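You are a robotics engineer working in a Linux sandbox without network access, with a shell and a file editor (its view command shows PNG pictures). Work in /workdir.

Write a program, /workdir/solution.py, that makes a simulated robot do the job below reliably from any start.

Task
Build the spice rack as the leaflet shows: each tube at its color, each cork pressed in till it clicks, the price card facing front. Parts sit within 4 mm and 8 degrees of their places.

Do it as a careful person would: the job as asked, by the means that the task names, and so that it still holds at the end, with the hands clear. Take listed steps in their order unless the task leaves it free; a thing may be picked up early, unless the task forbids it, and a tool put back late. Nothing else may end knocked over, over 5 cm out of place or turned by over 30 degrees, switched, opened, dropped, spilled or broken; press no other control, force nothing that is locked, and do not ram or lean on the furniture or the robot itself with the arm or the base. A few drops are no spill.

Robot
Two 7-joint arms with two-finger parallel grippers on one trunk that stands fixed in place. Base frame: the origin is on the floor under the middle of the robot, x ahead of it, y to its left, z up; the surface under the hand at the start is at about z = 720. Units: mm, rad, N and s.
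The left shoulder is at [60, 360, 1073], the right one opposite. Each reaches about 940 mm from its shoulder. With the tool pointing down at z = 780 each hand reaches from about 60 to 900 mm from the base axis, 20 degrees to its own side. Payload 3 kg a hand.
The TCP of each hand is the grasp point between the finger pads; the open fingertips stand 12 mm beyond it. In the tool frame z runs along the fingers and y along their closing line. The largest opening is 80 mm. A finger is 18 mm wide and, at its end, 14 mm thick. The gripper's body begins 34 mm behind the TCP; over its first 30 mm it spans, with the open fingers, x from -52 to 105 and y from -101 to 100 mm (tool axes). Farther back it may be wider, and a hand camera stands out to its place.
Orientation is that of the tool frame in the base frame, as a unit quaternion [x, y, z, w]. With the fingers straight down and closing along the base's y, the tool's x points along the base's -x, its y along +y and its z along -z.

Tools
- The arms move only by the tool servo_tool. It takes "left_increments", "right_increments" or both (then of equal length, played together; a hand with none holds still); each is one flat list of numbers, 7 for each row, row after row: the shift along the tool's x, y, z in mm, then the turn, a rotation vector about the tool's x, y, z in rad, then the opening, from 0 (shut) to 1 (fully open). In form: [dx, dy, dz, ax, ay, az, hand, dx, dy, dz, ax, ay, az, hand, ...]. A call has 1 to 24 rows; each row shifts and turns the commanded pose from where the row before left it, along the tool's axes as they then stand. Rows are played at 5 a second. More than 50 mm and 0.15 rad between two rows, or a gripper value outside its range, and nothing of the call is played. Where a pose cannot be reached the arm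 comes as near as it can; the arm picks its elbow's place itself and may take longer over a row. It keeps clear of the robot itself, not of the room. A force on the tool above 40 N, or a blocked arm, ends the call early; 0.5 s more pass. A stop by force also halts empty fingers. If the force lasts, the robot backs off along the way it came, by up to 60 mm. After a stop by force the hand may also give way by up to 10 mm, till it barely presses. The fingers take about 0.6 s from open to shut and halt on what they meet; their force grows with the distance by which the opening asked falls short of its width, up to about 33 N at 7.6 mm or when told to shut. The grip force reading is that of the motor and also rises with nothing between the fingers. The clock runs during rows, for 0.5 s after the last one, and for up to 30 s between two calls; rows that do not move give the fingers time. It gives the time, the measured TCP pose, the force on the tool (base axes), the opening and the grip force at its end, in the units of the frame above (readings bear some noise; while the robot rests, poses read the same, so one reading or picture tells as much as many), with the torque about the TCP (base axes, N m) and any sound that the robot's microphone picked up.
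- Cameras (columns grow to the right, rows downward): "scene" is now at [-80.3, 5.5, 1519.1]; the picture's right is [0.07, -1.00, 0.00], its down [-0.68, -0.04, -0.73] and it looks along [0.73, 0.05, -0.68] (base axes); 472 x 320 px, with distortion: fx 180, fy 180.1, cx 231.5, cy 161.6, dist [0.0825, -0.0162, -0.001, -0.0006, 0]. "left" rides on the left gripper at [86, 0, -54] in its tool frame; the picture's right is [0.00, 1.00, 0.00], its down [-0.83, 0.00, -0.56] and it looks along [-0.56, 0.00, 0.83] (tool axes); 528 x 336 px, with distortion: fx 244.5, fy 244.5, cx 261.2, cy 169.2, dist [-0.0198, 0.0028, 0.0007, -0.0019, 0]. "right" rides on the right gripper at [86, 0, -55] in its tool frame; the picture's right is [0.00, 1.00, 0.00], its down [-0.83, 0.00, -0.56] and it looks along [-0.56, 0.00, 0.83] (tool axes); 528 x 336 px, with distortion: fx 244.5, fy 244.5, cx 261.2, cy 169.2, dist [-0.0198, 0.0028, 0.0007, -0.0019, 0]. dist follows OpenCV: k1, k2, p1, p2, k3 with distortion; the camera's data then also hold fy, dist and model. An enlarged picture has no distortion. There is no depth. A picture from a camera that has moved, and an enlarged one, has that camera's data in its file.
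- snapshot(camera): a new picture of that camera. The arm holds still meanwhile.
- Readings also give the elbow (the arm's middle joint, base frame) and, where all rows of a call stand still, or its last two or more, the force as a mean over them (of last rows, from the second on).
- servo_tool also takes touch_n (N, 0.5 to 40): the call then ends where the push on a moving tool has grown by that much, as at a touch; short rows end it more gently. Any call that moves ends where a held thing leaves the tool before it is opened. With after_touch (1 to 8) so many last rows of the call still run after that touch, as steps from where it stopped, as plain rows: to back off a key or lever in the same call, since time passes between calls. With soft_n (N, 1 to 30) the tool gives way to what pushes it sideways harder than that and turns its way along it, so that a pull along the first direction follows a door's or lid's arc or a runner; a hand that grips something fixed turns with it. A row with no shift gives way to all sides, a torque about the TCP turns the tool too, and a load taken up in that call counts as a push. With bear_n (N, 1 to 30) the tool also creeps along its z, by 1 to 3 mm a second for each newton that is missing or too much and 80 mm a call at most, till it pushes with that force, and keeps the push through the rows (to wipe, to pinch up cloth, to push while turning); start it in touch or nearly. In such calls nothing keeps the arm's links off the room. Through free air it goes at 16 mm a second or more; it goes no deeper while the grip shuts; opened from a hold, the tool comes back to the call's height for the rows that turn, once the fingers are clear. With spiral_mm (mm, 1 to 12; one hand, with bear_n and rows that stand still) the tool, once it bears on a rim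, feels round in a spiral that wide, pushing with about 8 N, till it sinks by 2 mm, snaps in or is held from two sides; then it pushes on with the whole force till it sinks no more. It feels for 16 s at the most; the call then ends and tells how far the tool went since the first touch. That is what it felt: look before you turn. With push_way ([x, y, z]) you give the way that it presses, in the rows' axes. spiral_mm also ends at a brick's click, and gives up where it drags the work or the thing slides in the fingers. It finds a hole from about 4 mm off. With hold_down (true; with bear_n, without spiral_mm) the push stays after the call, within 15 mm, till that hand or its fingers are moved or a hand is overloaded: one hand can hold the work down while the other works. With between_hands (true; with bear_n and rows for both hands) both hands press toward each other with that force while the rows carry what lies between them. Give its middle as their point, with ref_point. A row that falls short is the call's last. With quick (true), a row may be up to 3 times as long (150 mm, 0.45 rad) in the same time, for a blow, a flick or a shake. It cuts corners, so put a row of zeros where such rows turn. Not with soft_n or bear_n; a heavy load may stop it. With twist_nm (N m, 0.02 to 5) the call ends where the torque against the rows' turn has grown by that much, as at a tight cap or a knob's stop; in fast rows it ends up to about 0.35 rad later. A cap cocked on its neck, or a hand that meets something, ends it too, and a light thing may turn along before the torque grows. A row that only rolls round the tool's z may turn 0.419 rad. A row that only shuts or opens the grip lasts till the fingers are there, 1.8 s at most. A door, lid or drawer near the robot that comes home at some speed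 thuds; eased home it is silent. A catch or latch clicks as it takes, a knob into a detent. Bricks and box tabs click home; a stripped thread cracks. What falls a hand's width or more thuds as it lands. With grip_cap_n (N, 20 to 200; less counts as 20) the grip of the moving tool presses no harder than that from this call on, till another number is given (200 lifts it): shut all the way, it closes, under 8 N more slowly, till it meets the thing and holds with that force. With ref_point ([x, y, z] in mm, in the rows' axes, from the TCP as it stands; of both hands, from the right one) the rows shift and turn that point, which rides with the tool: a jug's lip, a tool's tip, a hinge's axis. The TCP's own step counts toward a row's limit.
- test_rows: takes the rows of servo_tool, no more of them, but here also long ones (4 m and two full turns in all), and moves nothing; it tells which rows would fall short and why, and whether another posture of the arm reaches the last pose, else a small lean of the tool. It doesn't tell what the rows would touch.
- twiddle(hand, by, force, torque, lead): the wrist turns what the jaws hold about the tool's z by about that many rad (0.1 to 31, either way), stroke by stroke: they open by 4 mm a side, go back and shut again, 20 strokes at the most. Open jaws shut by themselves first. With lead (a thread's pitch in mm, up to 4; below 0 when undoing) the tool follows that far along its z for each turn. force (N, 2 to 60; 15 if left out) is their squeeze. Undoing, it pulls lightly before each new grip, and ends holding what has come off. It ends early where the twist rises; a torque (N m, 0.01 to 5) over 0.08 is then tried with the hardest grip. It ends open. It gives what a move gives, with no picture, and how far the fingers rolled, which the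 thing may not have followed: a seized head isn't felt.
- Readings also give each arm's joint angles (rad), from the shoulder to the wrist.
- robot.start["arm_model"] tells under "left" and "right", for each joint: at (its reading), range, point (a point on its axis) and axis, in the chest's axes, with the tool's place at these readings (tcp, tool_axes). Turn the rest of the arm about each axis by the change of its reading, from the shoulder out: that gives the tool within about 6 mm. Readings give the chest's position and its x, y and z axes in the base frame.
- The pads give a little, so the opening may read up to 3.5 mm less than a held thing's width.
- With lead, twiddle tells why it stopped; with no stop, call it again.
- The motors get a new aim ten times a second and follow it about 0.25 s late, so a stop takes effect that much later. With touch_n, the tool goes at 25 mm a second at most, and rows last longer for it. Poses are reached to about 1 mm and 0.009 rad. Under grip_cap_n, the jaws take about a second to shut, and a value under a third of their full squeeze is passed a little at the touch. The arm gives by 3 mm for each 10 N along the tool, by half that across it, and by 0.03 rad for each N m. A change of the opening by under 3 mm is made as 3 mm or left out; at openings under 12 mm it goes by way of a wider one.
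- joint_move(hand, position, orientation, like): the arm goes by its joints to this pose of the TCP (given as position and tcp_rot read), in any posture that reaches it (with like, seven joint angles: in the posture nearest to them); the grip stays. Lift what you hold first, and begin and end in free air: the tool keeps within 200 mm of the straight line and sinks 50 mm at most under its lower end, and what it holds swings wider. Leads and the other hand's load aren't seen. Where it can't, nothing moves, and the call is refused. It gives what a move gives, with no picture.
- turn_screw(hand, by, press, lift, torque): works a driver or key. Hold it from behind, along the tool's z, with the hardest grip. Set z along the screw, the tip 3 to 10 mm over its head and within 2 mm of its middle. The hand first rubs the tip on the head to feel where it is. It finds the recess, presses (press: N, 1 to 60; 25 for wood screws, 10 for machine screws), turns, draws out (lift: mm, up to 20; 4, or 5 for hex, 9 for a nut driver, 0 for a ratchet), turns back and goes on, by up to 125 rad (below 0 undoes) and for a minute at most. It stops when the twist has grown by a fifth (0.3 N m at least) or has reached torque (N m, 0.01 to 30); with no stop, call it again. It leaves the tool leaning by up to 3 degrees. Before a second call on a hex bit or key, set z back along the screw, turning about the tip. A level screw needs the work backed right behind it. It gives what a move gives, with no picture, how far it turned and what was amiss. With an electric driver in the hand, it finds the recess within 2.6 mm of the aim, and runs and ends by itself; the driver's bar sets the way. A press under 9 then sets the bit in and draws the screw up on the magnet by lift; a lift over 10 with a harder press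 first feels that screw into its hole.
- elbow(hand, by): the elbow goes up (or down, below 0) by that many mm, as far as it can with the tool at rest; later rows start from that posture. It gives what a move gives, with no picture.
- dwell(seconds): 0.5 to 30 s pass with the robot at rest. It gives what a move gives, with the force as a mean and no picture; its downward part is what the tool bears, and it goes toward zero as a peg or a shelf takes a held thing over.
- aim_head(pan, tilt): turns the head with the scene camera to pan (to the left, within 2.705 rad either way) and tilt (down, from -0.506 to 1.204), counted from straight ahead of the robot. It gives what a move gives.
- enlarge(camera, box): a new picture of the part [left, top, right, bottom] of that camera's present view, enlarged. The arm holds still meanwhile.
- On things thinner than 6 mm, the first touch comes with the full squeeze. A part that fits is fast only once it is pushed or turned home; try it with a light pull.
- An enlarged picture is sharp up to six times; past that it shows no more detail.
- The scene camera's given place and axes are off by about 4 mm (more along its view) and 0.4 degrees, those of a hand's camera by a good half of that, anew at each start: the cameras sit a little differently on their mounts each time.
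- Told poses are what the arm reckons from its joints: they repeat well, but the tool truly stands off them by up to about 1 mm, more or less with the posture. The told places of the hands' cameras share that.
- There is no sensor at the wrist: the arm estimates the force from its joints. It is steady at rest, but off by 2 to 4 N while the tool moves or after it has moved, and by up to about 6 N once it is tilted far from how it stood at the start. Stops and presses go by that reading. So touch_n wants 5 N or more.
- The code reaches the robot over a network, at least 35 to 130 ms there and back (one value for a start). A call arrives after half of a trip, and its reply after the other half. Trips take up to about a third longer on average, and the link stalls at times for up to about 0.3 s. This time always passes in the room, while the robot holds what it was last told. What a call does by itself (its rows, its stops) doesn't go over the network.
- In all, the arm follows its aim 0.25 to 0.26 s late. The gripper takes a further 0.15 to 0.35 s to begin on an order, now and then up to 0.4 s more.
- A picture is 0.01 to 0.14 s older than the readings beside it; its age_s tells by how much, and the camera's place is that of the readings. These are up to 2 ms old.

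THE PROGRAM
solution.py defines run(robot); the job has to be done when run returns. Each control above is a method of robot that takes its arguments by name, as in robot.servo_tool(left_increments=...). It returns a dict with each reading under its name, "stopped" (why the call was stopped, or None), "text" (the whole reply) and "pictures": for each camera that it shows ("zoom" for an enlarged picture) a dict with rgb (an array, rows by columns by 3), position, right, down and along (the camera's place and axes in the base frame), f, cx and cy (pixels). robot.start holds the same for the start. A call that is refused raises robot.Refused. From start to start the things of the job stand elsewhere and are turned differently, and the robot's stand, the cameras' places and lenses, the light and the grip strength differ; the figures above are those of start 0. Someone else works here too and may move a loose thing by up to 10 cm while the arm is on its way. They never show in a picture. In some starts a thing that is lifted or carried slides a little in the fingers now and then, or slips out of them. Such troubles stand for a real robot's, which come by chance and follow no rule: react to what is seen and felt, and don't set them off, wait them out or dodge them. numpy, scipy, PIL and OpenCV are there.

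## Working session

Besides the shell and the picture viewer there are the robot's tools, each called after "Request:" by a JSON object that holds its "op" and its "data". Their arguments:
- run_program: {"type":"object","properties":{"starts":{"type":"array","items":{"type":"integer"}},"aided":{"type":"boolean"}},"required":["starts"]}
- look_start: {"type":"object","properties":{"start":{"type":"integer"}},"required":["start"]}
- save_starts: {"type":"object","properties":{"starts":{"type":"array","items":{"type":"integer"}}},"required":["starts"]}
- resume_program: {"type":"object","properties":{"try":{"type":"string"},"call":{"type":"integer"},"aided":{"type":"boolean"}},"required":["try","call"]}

Start 0 reads:
clock: 0.0
left_position: [585.3, 377.5, 969.6]
left_tcp_rot: [0.0, 1.0, 0.0, 0.0]
left_ft_force: [0.0, 0.0, 0.0]
left_ft_torque: [0.0, 0.0, 0.0]
left_finger_gap: 80.0
left_grasp_force: 0.0
left_joint angles: [-0.026, 0.066, -0.007, 2.269, 0.0, 0.806, -0.033]
left_elbow: [162.9, 363.0, 1383.1]
right_position: [686.5, -117.6, 1045.7]
right_tcp_rot: [0.001, 1.0, 0.0, 0.0]
right_ft_force: [0.0, 0.0, 0.0]
right_ft_torque: [0.0, 0.0, 0.0]
right_finger_gap: 80.0
right_grasp_force: 0.0
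right_joint angles: [0.309, 0.4, 0.072, 1.587, -0.031, 1.157, 0.389]
right_elbow: [248.1, -293.9, 1332.1]
chest position: [0.1, 0.0, 1072.9]
chest axes: [[1.0, 0.0, 0.0], [0.0, 1.0, 0.0], [0.0, 0.0, 1.0]]
head pan, tilt: [0.066, 0.749]
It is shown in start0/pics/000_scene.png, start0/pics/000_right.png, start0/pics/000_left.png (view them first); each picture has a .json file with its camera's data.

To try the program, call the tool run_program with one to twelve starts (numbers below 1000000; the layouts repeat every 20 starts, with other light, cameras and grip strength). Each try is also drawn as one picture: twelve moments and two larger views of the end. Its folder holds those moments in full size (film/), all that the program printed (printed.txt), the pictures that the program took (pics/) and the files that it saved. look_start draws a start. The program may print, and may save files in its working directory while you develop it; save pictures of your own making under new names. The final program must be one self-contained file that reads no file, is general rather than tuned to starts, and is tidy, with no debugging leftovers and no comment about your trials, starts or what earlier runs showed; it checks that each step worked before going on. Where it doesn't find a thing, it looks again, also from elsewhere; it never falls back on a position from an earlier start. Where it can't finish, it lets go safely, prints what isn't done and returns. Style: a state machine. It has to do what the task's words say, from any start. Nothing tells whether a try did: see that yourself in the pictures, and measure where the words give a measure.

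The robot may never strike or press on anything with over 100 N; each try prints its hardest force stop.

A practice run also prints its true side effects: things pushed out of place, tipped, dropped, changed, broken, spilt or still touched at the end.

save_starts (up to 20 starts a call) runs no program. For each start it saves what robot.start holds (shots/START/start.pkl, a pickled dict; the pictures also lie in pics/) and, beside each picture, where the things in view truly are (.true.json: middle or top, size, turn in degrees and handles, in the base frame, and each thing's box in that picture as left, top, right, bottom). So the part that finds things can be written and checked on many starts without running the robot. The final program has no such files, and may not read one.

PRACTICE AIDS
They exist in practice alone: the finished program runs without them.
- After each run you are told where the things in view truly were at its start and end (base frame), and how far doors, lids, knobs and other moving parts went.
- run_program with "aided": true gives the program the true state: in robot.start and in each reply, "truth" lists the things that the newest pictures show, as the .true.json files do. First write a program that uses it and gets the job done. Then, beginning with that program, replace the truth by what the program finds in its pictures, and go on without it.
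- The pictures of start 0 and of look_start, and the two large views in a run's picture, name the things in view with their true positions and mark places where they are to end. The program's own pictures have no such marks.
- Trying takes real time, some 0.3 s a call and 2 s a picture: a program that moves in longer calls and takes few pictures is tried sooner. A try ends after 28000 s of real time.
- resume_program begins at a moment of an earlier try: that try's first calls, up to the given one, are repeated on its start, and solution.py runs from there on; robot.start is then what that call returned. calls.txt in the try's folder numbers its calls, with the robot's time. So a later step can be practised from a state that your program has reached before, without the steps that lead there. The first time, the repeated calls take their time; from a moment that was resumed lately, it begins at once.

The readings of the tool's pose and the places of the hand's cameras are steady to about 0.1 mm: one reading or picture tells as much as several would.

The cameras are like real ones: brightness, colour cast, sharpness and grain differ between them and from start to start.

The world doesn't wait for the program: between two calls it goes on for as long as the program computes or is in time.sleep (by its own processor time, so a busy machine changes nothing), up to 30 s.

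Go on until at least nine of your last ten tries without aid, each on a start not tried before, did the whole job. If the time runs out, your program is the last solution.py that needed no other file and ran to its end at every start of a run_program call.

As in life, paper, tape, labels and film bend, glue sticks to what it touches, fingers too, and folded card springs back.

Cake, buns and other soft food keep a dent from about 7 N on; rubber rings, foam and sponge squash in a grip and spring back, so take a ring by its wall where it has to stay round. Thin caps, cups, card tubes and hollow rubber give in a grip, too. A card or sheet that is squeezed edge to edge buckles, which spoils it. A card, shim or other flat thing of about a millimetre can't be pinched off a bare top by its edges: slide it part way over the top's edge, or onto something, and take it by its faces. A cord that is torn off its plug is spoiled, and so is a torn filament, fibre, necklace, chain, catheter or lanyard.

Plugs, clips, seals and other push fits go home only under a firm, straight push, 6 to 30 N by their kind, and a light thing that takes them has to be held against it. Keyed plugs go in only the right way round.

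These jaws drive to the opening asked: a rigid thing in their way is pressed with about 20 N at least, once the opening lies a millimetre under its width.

```bash
cd /workdir; ls -laR . | head -50; cat start0/pics/*.json; nproc; free -g; python3 -c "import cv2,scipy,numpy,sys;print(cv2.__version__,scipy.__version__,numpy.__version__,sys.version)"; pip list 2>/dev/null
```

```text
.:
total 16
drwxr-xr-x  4 agent agent 4096 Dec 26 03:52 .
drwxr-xr-x 22 root  root  4096 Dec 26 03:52 ..
drwxr-xr-x  2 agent agent 4096 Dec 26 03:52 pics
drwxr-xr-x  3 agent agent 4096 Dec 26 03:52 start0

./pics:
total 8
drwxr-xr-x 2 agent agent 4096 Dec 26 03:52 .
drwxr-xr-x 4 agent agent 4096 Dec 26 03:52 ..

./start0:
total 12
drwxr-xr-x 3 agent agent 4096 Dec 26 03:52 .
drwxr-xr-x 4 agent agent 4096 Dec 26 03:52 ..
drwxr-xr-x 2 agent agent 4096 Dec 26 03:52 pics

./start0/pics:
total 732
drwxr-xr-x 2 agent agent   4096 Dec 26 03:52 .
drwxr-xr-x 3 agent agent   4096 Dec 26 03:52 ..
-rw-r--r-- 1 agent agent    273 Jan  1  1970 000_left.json
-rw-r--r-- 1 agent agent 244579 Jan  1  1970 000_left.png
-rw-r--r-- 1 agent agent    270 Jan  1  1970 000_right.json
-rw-r--r-- 1 agent agent 254651 Jan  1  1970 000_right.png
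-rw-r--r-- 1 agent agent    272 Jan  1  1970 000_scene.json
-rw-r--r-- 1 agent agent 224366 Jan  1  1970 000_scene.png
{"position": [498.6, 375.8, 1024.7], "right": [-0.0001, 1.0, 0.0005], "down": [0.8266, -0.0002, 0.5628], "along": [0.5628, 0.0005, -0.8266], "f": 244.5, "cx": 261.2, "cy": 169.2, "fy": 244.5, "dist": [-0.0198, 0.0028, 0.0007, -0.0019, 0], "model": "radial", "age_s": 0.048}{"position": [600.2, -117.9, 1099.4], "right": [0.0021, 1.0, -0.0], "down": [0.827, -0.0018, 0.5622], "along": [0.5622, -0.0012, -0.827], "f": 244.5, "cx": 261.2, "cy": 169.2, "fy": 244.5, "dist": [-0.0198, 0.0028, 0.0007, -0.0019, 0], "model": "radial", "age_s": 0.017}{"position": [-80.3, 5.5, 1519.1], "right": [0.0656, -0.9978, 0.0], "down": [-0.6796, -0.0447, -0.7322], "along": [0.7306, 0.048, -0.6811], "f": 180.0, "cx": 231.5, "cy": 161.6, "fy": 180.1, "dist": [0.0825, -0.0162, -0.001, -0.0006, 0], "model": "radial", "age_s": 0.037}2
               total        used        free      shared  buff/cache   available
Mem:               3           0           3           0           0           3
Swap:              0           0           0
4.12.0 1.16.1 2.3.5 3.13.15 (main, Aug  5 2026, 12:25:43) [GCC 15.3.0]
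```

View /workdir/start0/pics/000_scene.png

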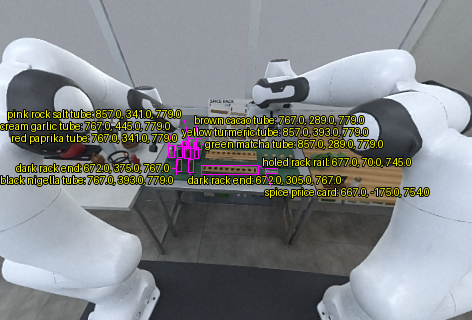

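View /workdir/start0/pics/000_right.png

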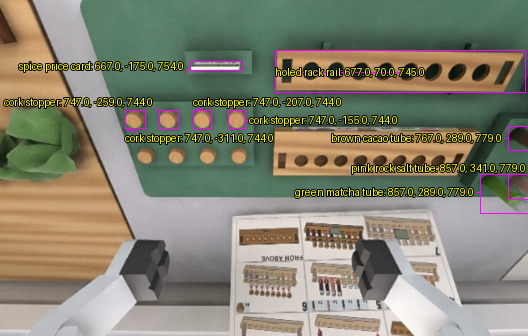

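View /workdir/start0/pics/000_left.png

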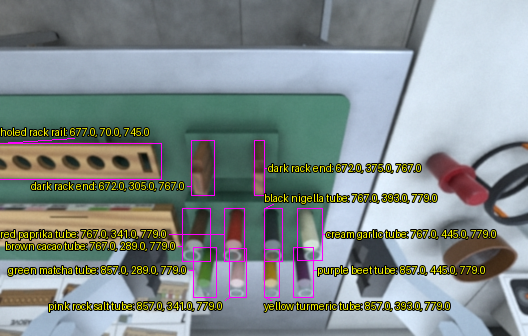

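Request:
{"op": "save_starts", "data": {"starts": [0,1,2,3,4,5,6,7,8,9,10,11,12,13,14,15,16,17,18,19]}}

```text
shots/0: start.pkl, pics/000_scene.true.json, pics/000_right.true.json, pics/000_left.true.json
shots/1: start.pkl, pics/000_scene.true.json, pics/000_right.true.json, pics/000_left.true.json
shots/2: start.pkl, pics/000_scene.true.json, pics/000_right.true.json, pics/000_left.true.json
shots/3: start.pkl, pics/000_scene.true.json, pics/000_right.true.json, pics/000_left.true.json
shots/4: start.pkl, pics/000_scene.true.json, pics/000_right.true.json, pics/000_left.true.json
shots/5: start.pkl, pics/000_scene.true.json, pics/000_right.true.json, pics/000_left.true.json
shots/6: start.pkl, pics/000_scene.true.json, pics/000_right.true.json, pics/000_left.true.json
shots/7: start.pkl, pics/000_scene.true.json, pics/000_right.true.json, pics/000_left.true.json
shots/8: start.pkl, pics/000_scene.true.json, pics/000_right.true.json, pics/000_left.true.json
shots/9: start.pkl, pics/000_scene.true.json, pics/000_right.true.json, pics/000_left.true.json
shots/10: start.pkl, pics/000_scene.true.json, pics/000_right.true.json, pics/000_left.true.json
shots/11: start.pkl, pics/000_scene.true.json, pics/000_right.true.json, pics/000_left.true.json
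shots/12: start.pkl, pics/000_scene.true.json, pics/000_right.true.json, pics/000_left.true.json
shots/13: start.pkl, pics/000_scene.true.json, pics/000_right.true.json, pics/000_left.true.json
shots/14: start.pkl, pics/000_scene.true.json, pics/000_right.true.json, pics/000_left.true.json
shots/15: start.pkl, pics/000_scene.true.json, pics/000_right.true.json, pics/000_left.true.json
shots/16: start.pkl, pics/000_scene.true.json, pics/000_right.true.json, pics/000_left.true.json
shots/17: start.pkl, pics/000_scene.true.json, pics/000_right.true.json, pics/000_left.true.json
shots/18: start.pkl, pics/000_scene.true.json, pics/000_right.true.json, pics/000_left.true.json
shots/19: start.pkl, pics/000_scene.true.json, pics/000_right.true.json, pics/000_left.true.json
```

```bash
cd /workdir; ls -R shots/0; cat shots/0/pics/000_scene.true.json; echo; cat shots/0/pics/000_right.true.json; echo; python3 -c "
import pickle
d=pickle.load(open('shots/0/start.pkl','rb'))
for k,v in d.items():
    if k=='pictures':
        for c,p in v.items(): print(c,{a:(b if a!='rgb' else b.shape) for a,b in p.items()})
    else: print(k,':',v)
"
```

```text
shots/0:
pics
start.pkl

shots/0/pics:
000_left.json
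000_left.png
000_left.true.json
000_right.json
000_right.png
000_right.true.json
000_scene.json
000_scene.png
000_scene.true.json
{"time_s": 0.0, "things": [{"name": "dark rack end", "centre": [672.0, 305.0, 767.0], "size": [12.0, 52.0, 72.0], "yaw": -90.0, "tilt": 0, "foot_top_z": [731.0, 803.0], "box": [188, 159, 193, 172]}, {"name": "dark rack end", "centre": [672.0, 375.0, 767.0], "size": [12.0, 52.0, 72.0], "yaw": -90.0, "tilt": 0, "foot_top_z": [731.0, 803.0], "box": [176, 159, 181, 171]}, {"name": "holed rack rail", "centre": [677.0, 70.0, 745.0], "size": [332.0, 52.0, 8.0], "yaw": -90.0, "tilt": 0, "foot_top_z": [741.0, 749.0], "box": [201, 165, 258, 174]}, {"name": "yellow turmeric tube", "centre": [857.0, 393.0, 779.0], "size": [22.0, 22.0, 100.0], "yaw": -90.0, "tilt": 0, "foot_top_z": [729.0, 829.0], "box": [182, 141, 186, 148]}, {"name": "red paprika tube", "centre": [767.0, 341.0, 779.0], "size": [22.0, 22.0, 100.0], "yaw": -90.0, "tilt": 0, "foot_top_z": [729.0, 829.0], "box": [184, 146, 190, 158]}, {"name": "green matcha tube", "centre": [857.0, 289.0, 779.0], "size": [22.0, 22.0, 100.0], "yaw": -90.0, "tilt": 0, "foot_top_z": [729.0, 829.0], "box": [196, 138, 201, 149]}, {"name": "cream garlic tube", "centre": [767.0, 445.0, 779.0], "size": [22.0, 22.0, 100.0], "yaw": -90.0, "tilt": 0, "foot_top_z": [729.0, 829.0], "box": [168, 145, 174, 157]}, {"name": "brown cacao tube", "centre": [767.0, 289.0, 779.0], "size": [22.0, 22.0, 100.0], "yaw": -90.0, "tilt": 0, "foot_top_z": [729.0, 829.0], "box": [194, 147, 198, 158]}, {"name": "pink rock salt tube", "centre": [857.0, 341.0, 779.0], "size": [22.0, 22.0, 100.0], "yaw": -90.0, "tilt": 0, "foot_top_z": [729.0, 829.0], "box": [188, 138, 193, 148]}, {"name": "black nigella tube", "centre": [767.0, 393.0, 779.0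], "size": [22.0, 22.0, 100.0], "yaw": -90.0, "tilt": 0, "foot_top_z": [729.0, 829.0], "box": [177, 146, 182, 157]}, {"name": "purple beet tube", "centre": [857.0, 445.0, 779.0], "size": [22.0, 22.0, 100.0], "yaw": -90.0, "tilt": 0, "foot_top_z": [729.0, 829.0]}, {"name": "spice price card", "centre": [667.0, -175.0, 754.0], "size": [60.0, 3.0, 50.0], "yaw": -90.0, "tilt": 0, "foot_top_z": [729.0, 779.0], "box": [265, 168, 277, 173]}, {"name": "cork stopper", "centre": [747.0, -155.0, 744.0], "size": [24.0, 24.0, 24.0], "yaw": 90.0, "tilt": 0, "foot_top_z": [732.0, 756.0]}, {"name": "cork stopper", "centre": [747.0, -207.0, 744.0], "size": [24.0, 24.0, 24.0], "yaw": 90.0, "tilt": 0, "foot_top_z": [732.0, 756.0]}, {"name": "cork stopper", "centre": [747.0, -259.0, 744.0], "size": [24.0, 24.0, 24.0], "yaw": 90.0, "tilt": 0, "foot_top_z": [732.0, 756.0]}, {"name": "cork stopper", "centre": [747.0, -311.0, 744.0], "size": [24.0, 24.0, 24.0], "yaw": 90.0, "tilt": 0, "foot_top_z": [732.0, 756.0]}]}
{"time_s": 0.0, "things": [{"name": "dark rack end", "centre": [672.0, 305.0, 767.0], "size": [12.0, 52.0, 72.0], "yaw": -90.0, "tilt": 0, "foot_top_z": [731.0, 803.0]}, {"name": "dark rack end", "centre": [672.0, 375.0, 767.0], "size": [12.0, 52.0, 72.0], "yaw": -90.0, "tilt": 0, "foot_top_z": [731.0, 803.0]}, {"name": "holed rack rail", "centre": [677.0, 70.0, 745.0], "size": [332.0, 52.0, 8.0], "yaw": -90.0, "tilt": 0, "foot_top_z": [741.0, 749.0], "box": [275, 50, 525, 92]}, {"name": "yellow turmeric tube", "centre": [857.0, 393.0, 779.0], "size": [22.0, 22.0, 100.0], "yaw": -90.0, "tilt": 0, "foot_top_z": [729.0, 829.0]}, {"name": "red paprika tube", "centre": [767.0, 341.0, 779.0], "size": [22.0, 22.0, 100.0], "yaw": -90.0, "tilt": 0, "foot_top_z": [729.0, 829.0]}, {"name": "green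 matcha tube", "centre": [857.0, 289.0, 779.0], "size": [22.0, 22.0, 100.0], "yaw": -90.0, "tilt": 0, "foot_top_z": [729.0, 829.0], "box": [480, 174, 531, 213]}, {"name": "cream garlic tube", "centre": [767.0, 445.0, 779.0], "size": [22.0, 22.0, 100.0], "yaw": -90.0, "tilt": 0, "foot_top_z": [729.0, 829.0]}, {"name": "brown cacao tube", "centre": [767.0, 289.0, 779.0], "size": [22.0, 22.0, 100.0], "yaw": -90.0, "tilt": 0, "foot_top_z": [729.0, 829.0], "box": [508, 126, 531, 150]}, {"name": "pink rock salt tube", "centre": [857.0, 341.0, 779.0], "size": [22.0, 22.0, 100.0], "yaw": -90.0, "tilt": 0, "foot_top_z": [729.0, 829.0], "box": [508, 174, 531, 199]}, {"name": "black nigella tube", "centre": [767.0, 393.0, 779.0], "size": [22.0, 22.0, 100.0], "yaw": -90.0, "tilt": 0, "foot_top_z": [729.0, 829.0]}, {"name": "purple beet tube", "centre": [857.0, 445.0, 779.0], "size": [22.0, 22.0, 100.0], "yaw": -90.0, "tilt": 0, "foot_top_z": [729.0, 829.0]}, {"name": "spice price card", "centre": [667.0, -175.0, 754.0], "size": [60.0, 3.0, 50.0], "yaw": -90.0, "tilt": 0, "foot_top_z": [729.0, 779.0], "box": [190, 61, 242, 70]}, {"name": "cork stopper", "centre": [747.0, -155.0, 744.0], "size": [24.0, 24.0, 24.0], "yaw": 90.0, "tilt": 0, "foot_top_z": [732.0, 756.0], "box": [228, 110, 245, 128]}, {"name": "cork stopper", "centre": [747.0, -207.0, 744.0], "size": [24.0, 24.0, 24.0], "yaw": 90.0, "tilt": 0, "foot_top_z": [732.0, 756.0], "box": [193, 110, 211, 128]}, {"name": "cork stopper", "centre": [747.0, -259.0, 744.0], "size": [24.0, 24.0, 24.0], "yaw": 90.0, "tilt": 0, "foot_top_z": [732.0, 756.0], "box": [159, 110, 178, 128]}, {"name": "cork stopper", "centre": [747.0, -311.0, 744.0], "size": [24.0, 24.0, 24.0], "yaw": 90.0, "tilt": 0, "foot_top_z": [732.0, 756.0], "box": [125,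 110, 145, 128]}]}
stopped : None
text : clock: 0.0
left_position: [585.3, 377.5, 969.6]
left_tcp_rot: [0.0, 1.0, 0.0, 0.0]
left_ft_force: [0.0, 0.0, 0.0]
left_ft_torque: [0.0, 0.0, 0.0]
left_finger_gap: 80.0
left_grasp_force: 0.0
left_joint angles: [-0.026, 0.066, -0.007, 2.269, 0.0, 0.806, -0.033]
left_elbow: [162.9, 363.0, 1383.1]
right_position: [686.5, -117.6, 1045.7]
right_tcp_rot: [0.001, 1.0, 0.0, 0.0]
right_ft_force: [0.0, 0.0, 0.0]
right_ft_torque: [0.0, 0.0, 0.0]
right_finger_gap: 80.0
right_grasp_force: 0.0
right_joint angles: [0.309, 0.4, 0.072, 1.587, -0.031, 1.157, 0.389]
right_elbow: [248.1, -293.9, 1332.1]
chest position: [0.1, 0.0, 1072.9]
chest axes: [[1.0, 0.0, 0.0], [0.0, 1.0, 0.0], [0.0, 0.0, 1.0]]
head pan, tilt: [0.066, 0.749]
clock : 0.0
left_position : [585.3, 377.5, 969.6]
left_tcp_rot : [0.0, 1.0, 0.0, 0.0]
left_ft_force : [0.0, 0.0, 0.0]
left_ft_torque : [0.0, 0.0, 0.0]
left_finger_gap : 80.0
left_grasp_force : 0.0
left_joint angles : [-0.026, 0.066, -0.007, 2.269, 0.0, 0.806, -0.033]
left_elbow : [162.9, 363.0, 1383.1]
right_position : [686.5, -117.6, 1045.7]
right_tcp_rot : [0.001, 1.0, 0.0, 0.0]
right_ft_force : [0.0, 0.0, 0.0]
right_ft_torque : [0.0, 0.0, 0.0]
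right_finger_gap : 80.0
right_grasp_force : 0.0
right_joint angles : [0.309, 0.4, 0.072, 1.587, -0.031, 1.157, 0.389]
right_elbow : [248.1, -293.9, 1332.1]
chest position : [0.1, 0.0, 1072.9]
chest axes : [[1.0, 0.0, 0.0], [0.0, 1.0, 0.0], [0.0, 0.0, 1.0]]
head pan, tilt : [0.066, 0.749]
scene {'position': array([ -80.3,    5.5, 1519.1]), 'right': array([ 0.0656, -0.9978,  0.    ]), 'down': array([-0.6796, -0.0447, -0.7322]), 'along': array([ 0.7306,  0.048 , -0.6811]), 'f': 180.0, 'cx': 231.5, 'cy': 161.6, 'fy': 180.1, 'dist': array([ 0.0825, -0.0162, -0.001 , -0.0006,  0.    ]), 'model': 'radial', 'age_s': 0.037, 'rgb': (320, 472, 3)}
right {'position': array([ 600.2, -117.9, 1099.4]), 'right': array([ 0.0021,  1.    , -0.    ]), 'down': array([ 0.827 , -0.0018,  0.5622]), 'along': array([ 0.5622, -0.0012, -0.827 ]), 'f': 244.5, 'cx': 261.2, 'cy': 169.2, 'fy': 244.5, 'dist': array([-0.0198,  0.0028,  0.0007, -0.0019,  0.    ]), 'model': 'radial', 'age_s': 0.017, 'rgb': (336, 528, 3)}
left {'position': array([ 498.6,  375.8, 1024.7]), 'right': array([-1.e-04,  1.e+00,  5.e-04]), 'down': array([ 8.266e-01, -2.000e-04,  5.628e-01]), 'along': array([ 5.628e-01,  5.000e-04, -8.266e-01]), 'f': 244.5, 'cx': 261.2, 'cy': 169.2, 'fy': 244.5, 'dist': array([-0.0198,  0.0028,  0.0007, -0.0019,  0.    ]), 'model': 'radial', 'age_s': 0.048, 'rgb': (336, 528, 3)}
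arm_model : {'left': {'at': [-0.02583, 0.06632, -0.0075, 2.26875, 0.00035, 0.80652, -0.03299], 'range': [[-2.86234, 2.86234], [-1.72788, 1.72788], [-2.86234, 2.86234], [0.10472, 3.03687], [-2.86234, 2.86234], [-0.57596, 3.12414], [-3.64774, 2.07694]], 'point': [[60.0, 360.0, 0.0], [60.0, 360.0, 0.0], [80.9, 360.5, 315.3], [163.2, 363.3, 309.8], [497.3, 374.5, 103.7], [497.3, 374.5, 103.7], [585.3, 377.5, -3.3]], 'axis': [[0.0, 0.0, -1.0], [-0.0258, 0.9997, 0.0], [-0.0663, -0.0017, -0.9978], [-0.0333, 0.9994, 0.0005], [-0.7215, -0.0244, 0.692], [-0.0335, 0.9994, 0.0003], [0.0, -0.0003, 1.0]], 'slides': [False, False, False, False, False, False, False], 'tcp': [585.3, 377.5, -103.3], 'tool_axes': [[-1.0, -0.0005, 0.0], [-0.0005, 1.0, 0.0003], [0.0, 0.0003, -1.0]]}, 'right': {'at': [0.30857, 0.4002, 0.07208, 1.58616, -0.03054, 1.15663, 0.38921], 'range': [[-2.86234, 2.86234], [-1.72788, 1.72788], [-2.86234, 2.86234], [0.10472, 3.03687], [-2.86234, 2.86234], [-0.57596, 3.12414], [-3.64774, 2.07694]], 'point': [[60.0, -360.0, 0.0], [60.0, -360.0, 0.0], [177.3, -322.6, 291.0], [247.7, -293.9, 259.0], [604.9, -150.9, 179.8], [604.9, -150.9, 179.8], [686.3, -117.7, 72.7]], 'axis': [[0.0, 0.0, 1.0], [-0.3038, 0.9527, 0.0], [0.3713, 0.1184, 0.921], [-0.3661, 0.9301, 0.028], [0.8475, 0.3458, -0.4028], [-0.3777, 0.9259, 0.0], [-0.0003, -0.0001, -1.0]], 'slides': [False, False, False, False, False, False, False], 'tcp': [686.3, -117.7, -27.3], 'tool_axes': [[-1.0, 0.0018, 0.0003], [0.0018, 1.0, -0.0001], [-0.0003, -0.0001, -1.0]]}}
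```

```bash
cd /workdir; python3 -c "
import json,pickle,glob
for s in range(20):
    d=pickle.load(open(f'shots/{s}/start.pkl','rb'))
    th={}
    for c in ['scene','left','right']:
        for t in json.load(open(f'shots/{s}/pics/000_{c}.true.json'))['things']:
            th[(t['name'],tuple(t['centre']))]=t
    print('==',s,d['left_position'],d['right_position'],d['left_tcp_rot'],d['right_tcp_rot'],d['chest position'],d['head pan, tilt'])
    for k,t in th.items():
        print('  ',t['name'],t['centre'],t['size'],t['yaw'],t['tilt'], {a:b for a,b in t.items() if a not in ('name','centre','size','yaw','tilt','box','foot_top_z')})
" | head -150
python3 -c "
import cv2,numpy as np
for c in ['scene','left','right']:
    ims=[cv2.imread(f'shots/{s}/pics/000_{c}.png') for s in range(20)]
    cv2.imwrite(f'pics/all_{c}.png',np.vstack([np.hstack(ims[i*4:i*4+4]) for i in range(5)]))
"
```

```text
== 0 [585.3, 377.5, 969.6] [686.5, -117.6, 1045.7] [0.0, 1.0, 0.0, 0.0] [0.001, 1.0, 0.0, 0.0] [0.1, 0.0, 1072.9] [0.066, 0.749]
   dark rack end [672.0, 305.0, 767.0] [12.0, 52.0, 72.0] -90.0 0 {}
   dark rack end [672.0, 375.0, 767.0] [12.0, 52.0, 72.0] -90.0 0 {}
   holed rack rail [677.0, 70.0, 745.0] [332.0, 52.0, 8.0] -90.0 0 {}
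   yellow turmeric tube [857.0, 393.0, 779.0] [22.0, 22.0, 100.0] -90.0 0 {}
   red paprika tube [767.0, 341.0, 779.0] [22.0, 22.0, 100.0] -90.0 0 {}
   green matcha tube [857.0, 289.0, 779.0] [22.0, 22.0, 100.0] -90.0 0 {}
   cream garlic tube [767.0, 445.0, 779.0] [22.0, 22.0, 100.0] -90.0 0 {}
   brown cacao tube [767.0, 289.0, 779.0] [22.0, 22.0, 100.0] -90.0 0 {}
   pink rock salt tube [857.0, 341.0, 779.0] [22.0, 22.0, 100.0] -90.0 0 {}
   black nigella tube [767.0, 393.0, 779.0] [22.0, 22.0, 100.0] -90.0 0 {}
   purple beet tube [857.0, 445.0, 779.0] [22.0, 22.0, 100.0] -90.0 0 {}
   spice price card [667.0, -175.0, 754.0] [60.0, 3.0, 50.0] -90.0 0 {}
   cork stopper [747.0, -155.0, 744.0] [24.0, 24.0, 24.0] 90.0 0 {}
   cork stopper [747.0, -207.0, 744.0] [24.0, 24.0, 24.0] 90.0 0 {}
   cork stopper [747.0, -259.0, 744.0] [24.0, 24.0, 24.0] 90.0 0 {}
   cork stopper [747.0, -311.0, 744.0] [24.0, 24.0, 24.0] 90.0 0 {}
== 1 [448.0, 342.6, 1013.0] [408.7, -594.0, 1058.1] [0.002, 1.0, -0.001, 0.0] [0.0, 1.0, 0.0, 0.0] [-0.0, -0.0, 1072.9] [0.115, 0.731]
   dark rack end [672.0, 305.0, 767.0] [12.0, 52.0, 72.0] -90.0 0 {}
   dark rack end [672.0, 375.0, 767.0] [12.0, 52.0, 72.0] -90.0 0 {}
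   holed rack rail [677.0, 70.0, 745.0] [332.0, 52.0, 8.0] -90.0 0 {}
   yellow turmeric tube [857.0, 393.0, 779.0] [22.0, 22.0, 100.0] -90.0 0 {}
   red paprika tube [767.0, 341.0, 779.0] [22.0, 22.0, 100.0] -90.0 0 {}
   green matcha tube [857.0, 289.0, 779.0] [22.0, 22.0, 100.0] -90.0 0 {}
   cream garlic tube [767.0, 445.0, 779.0] [22.0, 22.0, 100.0] -90.0 0 {}
   brown cacao tube [767.0, 289.0, 779.0] [22.0, 22.0, 100.0] -90.0 0 {}
   pink rock salt tube [857.0, 341.0, 779.0] [22.0, 22.0, 100.0] -90.0 0 {}
   black nigella tube [767.0, 393.0, 779.0] [22.0, 22.0, 100.0] -90.0 0 {}
   purple beet tube [857.0, 445.0, 779.0] [22.0, 22.0, 100.0] -90.0 0 {}
   spice price card [667.0, -175.0, 754.0] [60.0, 3.0, 50.0] -90.0 0 {}
   cork stopper [747.0, -155.0, 744.0] [24.0, 24.0, 24.0] 90.0 0 {}
   cork stopper [747.0, -207.0, 744.0] [24.0, 24.0, 24.0] 90.0 0 {}
   cork stopper [747.0, -259.0, 744.0] [24.0, 24.0, 24.0] 90.0 0 {}
   cork stopper [747.0, -311.0, 744.0] [24.0, 24.0, 24.0] 90.0 0 {}
== 2 [501.4, 346.3, 1024.2] [573.5, -181.1, 1017.6] [0.0, 1.0, 0.0, 0.0] [0.0, 1.0, 0.0, 0.0] [-0.0, -0.0, 1072.9] [-0.026, 0.785]
   dark rack end [672.0, 305.0, 767.0] [12.0, 52.0, 72.0] -90.0 0 {}
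   dark rack end [672.0, 375.0, 767.0] [12.0, 52.0, 72.0] -90.0 0 {}
   holed rack rail [677.0, 70.0, 745.0] [332.0, 52.0, 8.0] -90.0 0 {}
   yellow turmeric tube [857.0, 393.0, 779.0] [22.0, 22.0, 100.0] -90.0 0 {}
   red paprika tube [767.0, 341.0, 779.0] [22.0, 22.0, 100.0] -90.0 0 {}
   green matcha tube [857.0, 289.0, 779.0] [22.0, 22.0, 100.0] -90.0 0 {}
   cream garlic tube [767.0, 445.0, 779.0] [22.0, 22.0, 100.0] -90.0 0 {}
   brown cacao tube [767.0, 289.0, 779.0] [22.0, 22.0, 100.0] -90.0 0 {}
   pink rock salt tube [857.0, 341.0, 779.0] [22.0, 22.0, 100.0] -90.0 0 {}
   black nigella tube [767.0, 393.0, 779.0] [22.0, 22.0, 100.0] -90.0 0 {}
   purple beet tube [857.0, 445.0, 779.0] [22.0, 22.0, 100.0] -90.0 0 {}
   spice price card [667.0, -175.0, 754.0] [60.0, 3.0, 50.0] -90.0 0 {}
   cork stopper [747.0, -155.0, 744.0] [24.0, 24.0, 24.0] 90.0 0 {}
   cork stopper [747.0, -207.0, 744.0] [24.0, 24.0, 24.0] 90.0 0 {}
   cork stopper [747.0, -259.0, 744.0] [24.0, 24.0, 24.0] 90.0 0 {}
   cork stopper [747.0, -311.0, 744.0] [24.0, 24.0, 24.0] 90.0 0 {}
== 3 [318.1, 691.1, 974.6] [583.6, -172.8, 969.8] [0.0, 1.0, 0.0, 0.0] [0.0, 1.0, 0.0, 0.0] [0.0, 0.0, 1073.1] [0.061, 0.744]
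   dark rack end [672.0, 305.0, 767.0] [12.0, 52.0, 72.0] -90.0 0 {}
   dark rack end [672.0, 375.0, 767.0] [12.0, 52.0, 72.0] -90.0 0 {}
   holed rack rail [677.0, 70.0, 745.0] [332.0, 52.0, 8.0] -90.0 0 {}
   yellow turmeric tube [857.0, 393.0, 779.0] [22.0, 22.0, 100.0] -90.0 0 {}
   red paprika tube [767.0, 341.0, 779.0] [22.0, 22.0, 100.0] -90.0 0 {}
   green matcha tube [857.0, 289.0, 779.0] [22.0, 22.0, 100.0] -90.0 0 {}
   cream garlic tube [767.0, 445.0, 779.0] [22.0, 22.0, 100.0] -90.0 0 {}
   brown cacao tube [767.0, 289.0, 779.0] [22.0, 22.0, 100.0] -90.0 0 {}
   pink rock salt tube [857.0, 341.0, 779.0] [22.0, 22.0, 100.0] -90.0 0 {}
   black nigella tube [767.0, 393.0, 779.0] [22.0, 22.0, 100.0] -90.0 0 {}
   purple beet tube [857.0, 445.0, 779.0] [22.0, 22.0, 100.0] -90.0 0 {}
   spice price card [667.0, -175.0, 754.0] [60.0, 3.0, 50.0] -90.0 0 {}
   cork stopper [747.0, -155.0, 744.0] [24.0, 24.0, 24.0] 90.0 0 {}
   cork stopper [747.0, -207.0, 744.0] [24.0, 24.0, 24.0] 90.0 0 {}
   cork stopper [747.0, -259.0, 744.0] [24.0, 24.0, 24.0] 90.0 0 {}
   cork stopper [747.0, -311.0, 744.0] [24.0, 24.0, 24.0] 90.0 0 {}
== 4 [576.9, 288.1, 986.9] [409.1, -593.7, 990.2] [-0.001, 1.0, 0.0, 0.0] [0.0, 1.0, 0.0, 0.0] [0.1, 0.3, 1072.9] [0.077, 0.728]
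   dark rack end [672.0, 305.0, 767.0] [12.0, 52.0, 72.0] -90.0 0 {}
   dark rack end [672.0, 375.0, 767.0] [12.0, 52.0, 72.0] -90.0 0 {}
   holed rack rail [677.0, 70.0, 745.0] [332.0, 52.0, 8.0] -90.0 0 {}
   yellow turmeric tube [857.0, 393.0, 779.0] [22.0, 22.0, 100.0] -90.0 0 {}
   red paprika tube [767.0, 341.0, 779.0] [22.0, 22.0, 100.0] -90.0 0 {}
   green matcha tube [857.0, 289.0, 779.0] [22.0, 22.0, 100.0] -90.0 0 {}
   cream garlic tube [767.0, 445.0, 779.0] [22.0, 22.0, 100.0] -90.0 0 {}
   brown cacao tube [767.0, 289.0, 779.0] [22.0, 22.0, 100.0] -90.0 0 {}
   pink rock salt tube [857.0, 341.0, 779.0] [22.0, 22.0, 100.0] -90.0 0 {}
   black nigella tube [767.0, 393.0, 779.0] [22.0, 22.0, 100.0] -90.0 0 {}
   purple beet tube [857.0, 445.0, 779.0] [22.0, 22.0, 100.0] -90.0 0 {}
   spice price card [667.0, -175.0, 754.0] [60.0, 3.0, 50.0] -90.0 0 {}
   cork stopper [747.0, -155.0, 744.0] [24.0, 24.0, 24.0] 90.0 0 {}
   cork stopper [747.0, -207.0, 744.0] [24.0, 24.0, 24.0] 90.0 0 {}
   cork stopper [747.0, -259.0, 744.0] [24.0, 24.0, 24.0] 90.0 0 {}
   cork stopper [812.0, -155.0, 744.0] [24.0, 24.0, 24.0] 90.0 0 {}
== 5 [554.6, 388.3, 1035.9] [526.4, -112.1, 1041.1] [-0.001, 1.0, 0.0, -0.001] [0.0, 1.0, 0.0, 0.001] [-0.0, -0.1, 1072.8] [0.096, 0.75]
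   dark rack end [672.0, 305.0, 767.0] [12.0, 52.0, 72.0] -90.0 0 {}
   dark rack end [672.0, 375.0, 767.0] [12.0, 52.0, 72.0] -90.0 0 {}
   holed rack rail [677.0, 70.0, 745.0] [332.0, 52.0, 8.0] -90.0 0 {}
   yellow turmeric tube [857.0, 393.0, 779.0] [22.0, 22.0, 100.0] -90.0 0 {}
   red paprika tube [767.0, 341.0, 779.0] [22.0, 22.0, 100.0] -90.0 0 {}
   green matcha tube [857.0, 289.0, 779.0] [22.0, 22.0, 100.0] -90.0 0 {}
   cream garlic tube [767.0, 445.0, 779.0] [22.0, 22.0, 100.0] -90.0 0 {}
   brown cacao tube [767.0, 289.0, 779.0] [22.0, 22.0, 100.0] -90.0 0 {}
   pink rock salt tube [857.0, 341.0, 779.0] [22.0, 22.0, 100.0] -90.0 0 {}
   black nigella tube [767.0, 393.0, 779.0] [22.0, 22.0, 100.0] -90.0 0 {}
   purple beet tube [857.0, 445.0, 779.0] [22.0, 22.0, 100.0] -90.0 0 {}
   spice price card [667.0, -175.0, 754.0] [60.0, 3.0, 50.0] -90.0 0 {}
   cork stopper [747.0, -155.0, 744.0] [24.0, 24.0, 24.0] 90.0 0 {}
   cork stopper [747.0, -207.0, 744.0] [24.0, 24.0, 24.0] 90.0 0 {}
   cork stopper [747.0, -259.0, 744.0] [24.0, 24.0, 24.0] 90.0 0 {}
   cork stopper [747.0, -311.0, 744.0] [24.0, 24.0, 24.0] 90.0 0 {}
== 6 [609.5, 341.7, 1031.9] [639.9, -114.8, 1069.6] [-0.001, 1.0, 0.0, 0.0] [0.0, 1.0, 0.0, 0.0] [0.1, 0.1, 1073.1] [0.094, 0.731]
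   dark rack end [672.0, 305.0, 767.0] [12.0, 52.0, 72.0] -90.0 0 {}
   dark rack end [672.0, 375.0, 767.0] [12.0, 52.0, 72.0] -90.0 0 {}
   holed rack rail [677.0, 70.0, 745.0] [332.0, 52.0, 8.0] -90.0 0 {}
   yellow turmeric tube [857.0, 393.0, 779.0] [22.0, 22.0, 100.0] -90.0 0 {}
   red paprika tube [767.0, 341.0, 779.0] [22.0, 22.0, 100.0] -90.0 0 {}
   green matcha tube [857.0, 289.0, 779.0] [22.0, 22.0, 100.0] -90.0 0 {}
   cream garlic tube [767.0, 445.0, 779.0] [22.0, 22.0, 100.0] -90.0 0 {}
   brown cacao tube [767.0, 289.0, 779.0] [22.0, 22.0, 100.0] -90.0 0 {}
   pink rock salt tube [857.0, 341.0, 779.0] [22.0, 22.0, 100.0] -90.0 0 {}
   black nigella tube [767.0, 393.0, 779.0] [22.0, 22.0, 100.0] -90.0 0 {}
   purple beet tube [857.0, 445.0, 779.0] [22.0, 22.0, 100.0] -90.0 0 {}
   spice price card [667.0, -175.0, 754.0] [60.0, 3.0, 50.0] -90.0 0 {}
   cork stopper [747.0, -155.0, 744.0] [24.0, 24.0, 24.0] 90.0 0 {}
   cork stopper [747.0, -207.0, 744.0] [24.0, 24.0, 24.0] 90.0 0 {}
   cork stopper [747.0, -259.0, 744.0] [24.0, 24.0, 24.0] 90.0 0 {}
   cork stopper [747.0, -311.0, 744.0] [24.0, 24.0, 24.0] 90.0 0 {}
== 7 [452.1, 334.1, 1041.3] [561.6, -126.7, 1053.7] [0.0, 1.0, 0.0, 0.0] [0.0, 1.0, 0.0, -0.001] [-0.2, -0.1, 1072.9] [-0.005, 0.757]
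   dark rack end [672.0, 305.0, 767.0] [12.0, 52.0, 72.0] -90.0 0 {}
   dark rack end [672.0, 375.0, 767.0] [12.0, 52.0, 72.0] -90.0 0 {}
   holed rack rail [677.0, 70.0, 745.0] [332.0, 52.0, 8.0] -90.0 0 {}
   yellow turmeric tube [857.0, 393.0, 779.0] [22.0, 22.0, 100.0] -90.0 0 {}
   red paprika tube [767.0, 341.0, 779.0] [22.0, 22.0, 100.0] -90.0 0 {}
   green matcha tube [857.0, 289.0, 779.0] [22.0, 22.0, 100.0] -90.0 0 {}
   cream garlic tube [767.0, 445.0, 779.0] [22.0, 22.0, 100.0] -90.0 0 {}
   brown cacao tube [767.0, 289.0, 779.0] [22.0, 22.0, 100.0] -90.0 0 {}
   pink rock salt tube [857.0, 341.0, 779.0] [22.0, 22.0, 100.0] -90.0 0 {}
   black nigella tube [767.0, 393.0, 779.0] [22.0, 22.0, 100.0] -90.0 0 {}
   purple beet tube [857.0, 445.0, 779.0] [22.0, 22.0, 100.0] -90.0 0 {}
   spice price card [667.0, -175.0, 754.0] [60.0, 3.0, 50.0] -90.0 0 {}
   cork stopper [747.0, -155.0, 744.0] [24.0, 24.0, 24.0] 90.0 0 {}
   cork stopper [747.0, -207.0, 744.0] [24.0, 24.0, 24.0] 90.0 0 {}
   cork stopper [747.0, -259.0, 744.0] [24.0, 24.0, 24.0] 90.0 0 {}
   cork stopper [747.0, -311.0, 744.0] [24.0, 24.0, 24.0] 90.0 0 {}
== 8 [533.3, 324.5, 1027.0] [617.5, -116.6, 970.1] [0.001, 1.0, -0.001, 0.001] [0.0, 1.0, 0.0, 0.0] [-0.0, -0.1, 1073.0] [0.056, 0.726]
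   dark rack end [672.0, 305.0, 767.0] [12.0, 52.0, 72.0] -90.0 0 {}
   dark rack end [672.0, 375.0, 767.0] [12.0, 52.0, 72.0] -90.0 0 {}
   holed rack rail [677.0, 70.0, 745.0] [332.0, 52.0, 8.0] -90.0 0 {}
   yellow turmeric tube [857.0, 393.0, 779.0] [22.0, 22.0, 100.0] -90.0 0 {}
   red paprika tube [767.0, 341.0, 779.0] [22.0, 22.0, 100.0] -90.0 0 {}
   green matcha tube [857.0, 289.0, 779.0] [22.0, 22.0, 100.0] -90.0 0 {}
   cream garlic tube [767.0, 445.0, 779.0] [22.0, 22.0, 100.0] -90.0 0 {}
   brown cacao tube [767.0, 289.0, 779.0] [22.0, 22.0, 100.0] -90.0 0 {}
   pink rock salt tube [857.0, 341.0, 779.0] [22.0, 22.0, 100.0] -90.0 0 {}
   black nigella tube [767.0, 393.0, 779.0] [22.0, 22.0, 100.0] -90.0 0 {}
   purple beet tube [857.0, 445.0, 779.0] [22.0, 22.0, 100.0] -90.0 0 {}
   spice price card [667.0, -175.0, 754.0] [60.0, 3.0, 50.0] -90.0 0 {}
   cork stopper [747.0, -155.0, 744.0] [24.0, 24.0, 24.0] 90.0 0 {}Traceback (most recent call last):
  File "<string>", line 11, in <module>
    print('  ',t['name'],t['centre'],t['size'],t['yaw'],t['tilt'], {a:b for a,b in t.items() if a not in ('name','centre','size','yaw','tilt','box','foot_top_z')})
    ~~~~~^^^^^^^^^^^^^^^^^^^^^^^^^^^^^^^^^^^^^^^^^^^^^^^^^^^^^^^^^^^^^^^^^^^^^^^^^^^^^^^^^^^^^^^^^^^^^^^^^^^^^^^^^^^^^^^^^^^^^^^^^^^^^^^^^^^^^^^^^^^^^^^^^^^^^^^^^^
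BrokenPipeError: [Errno 32] Broken pipe
```

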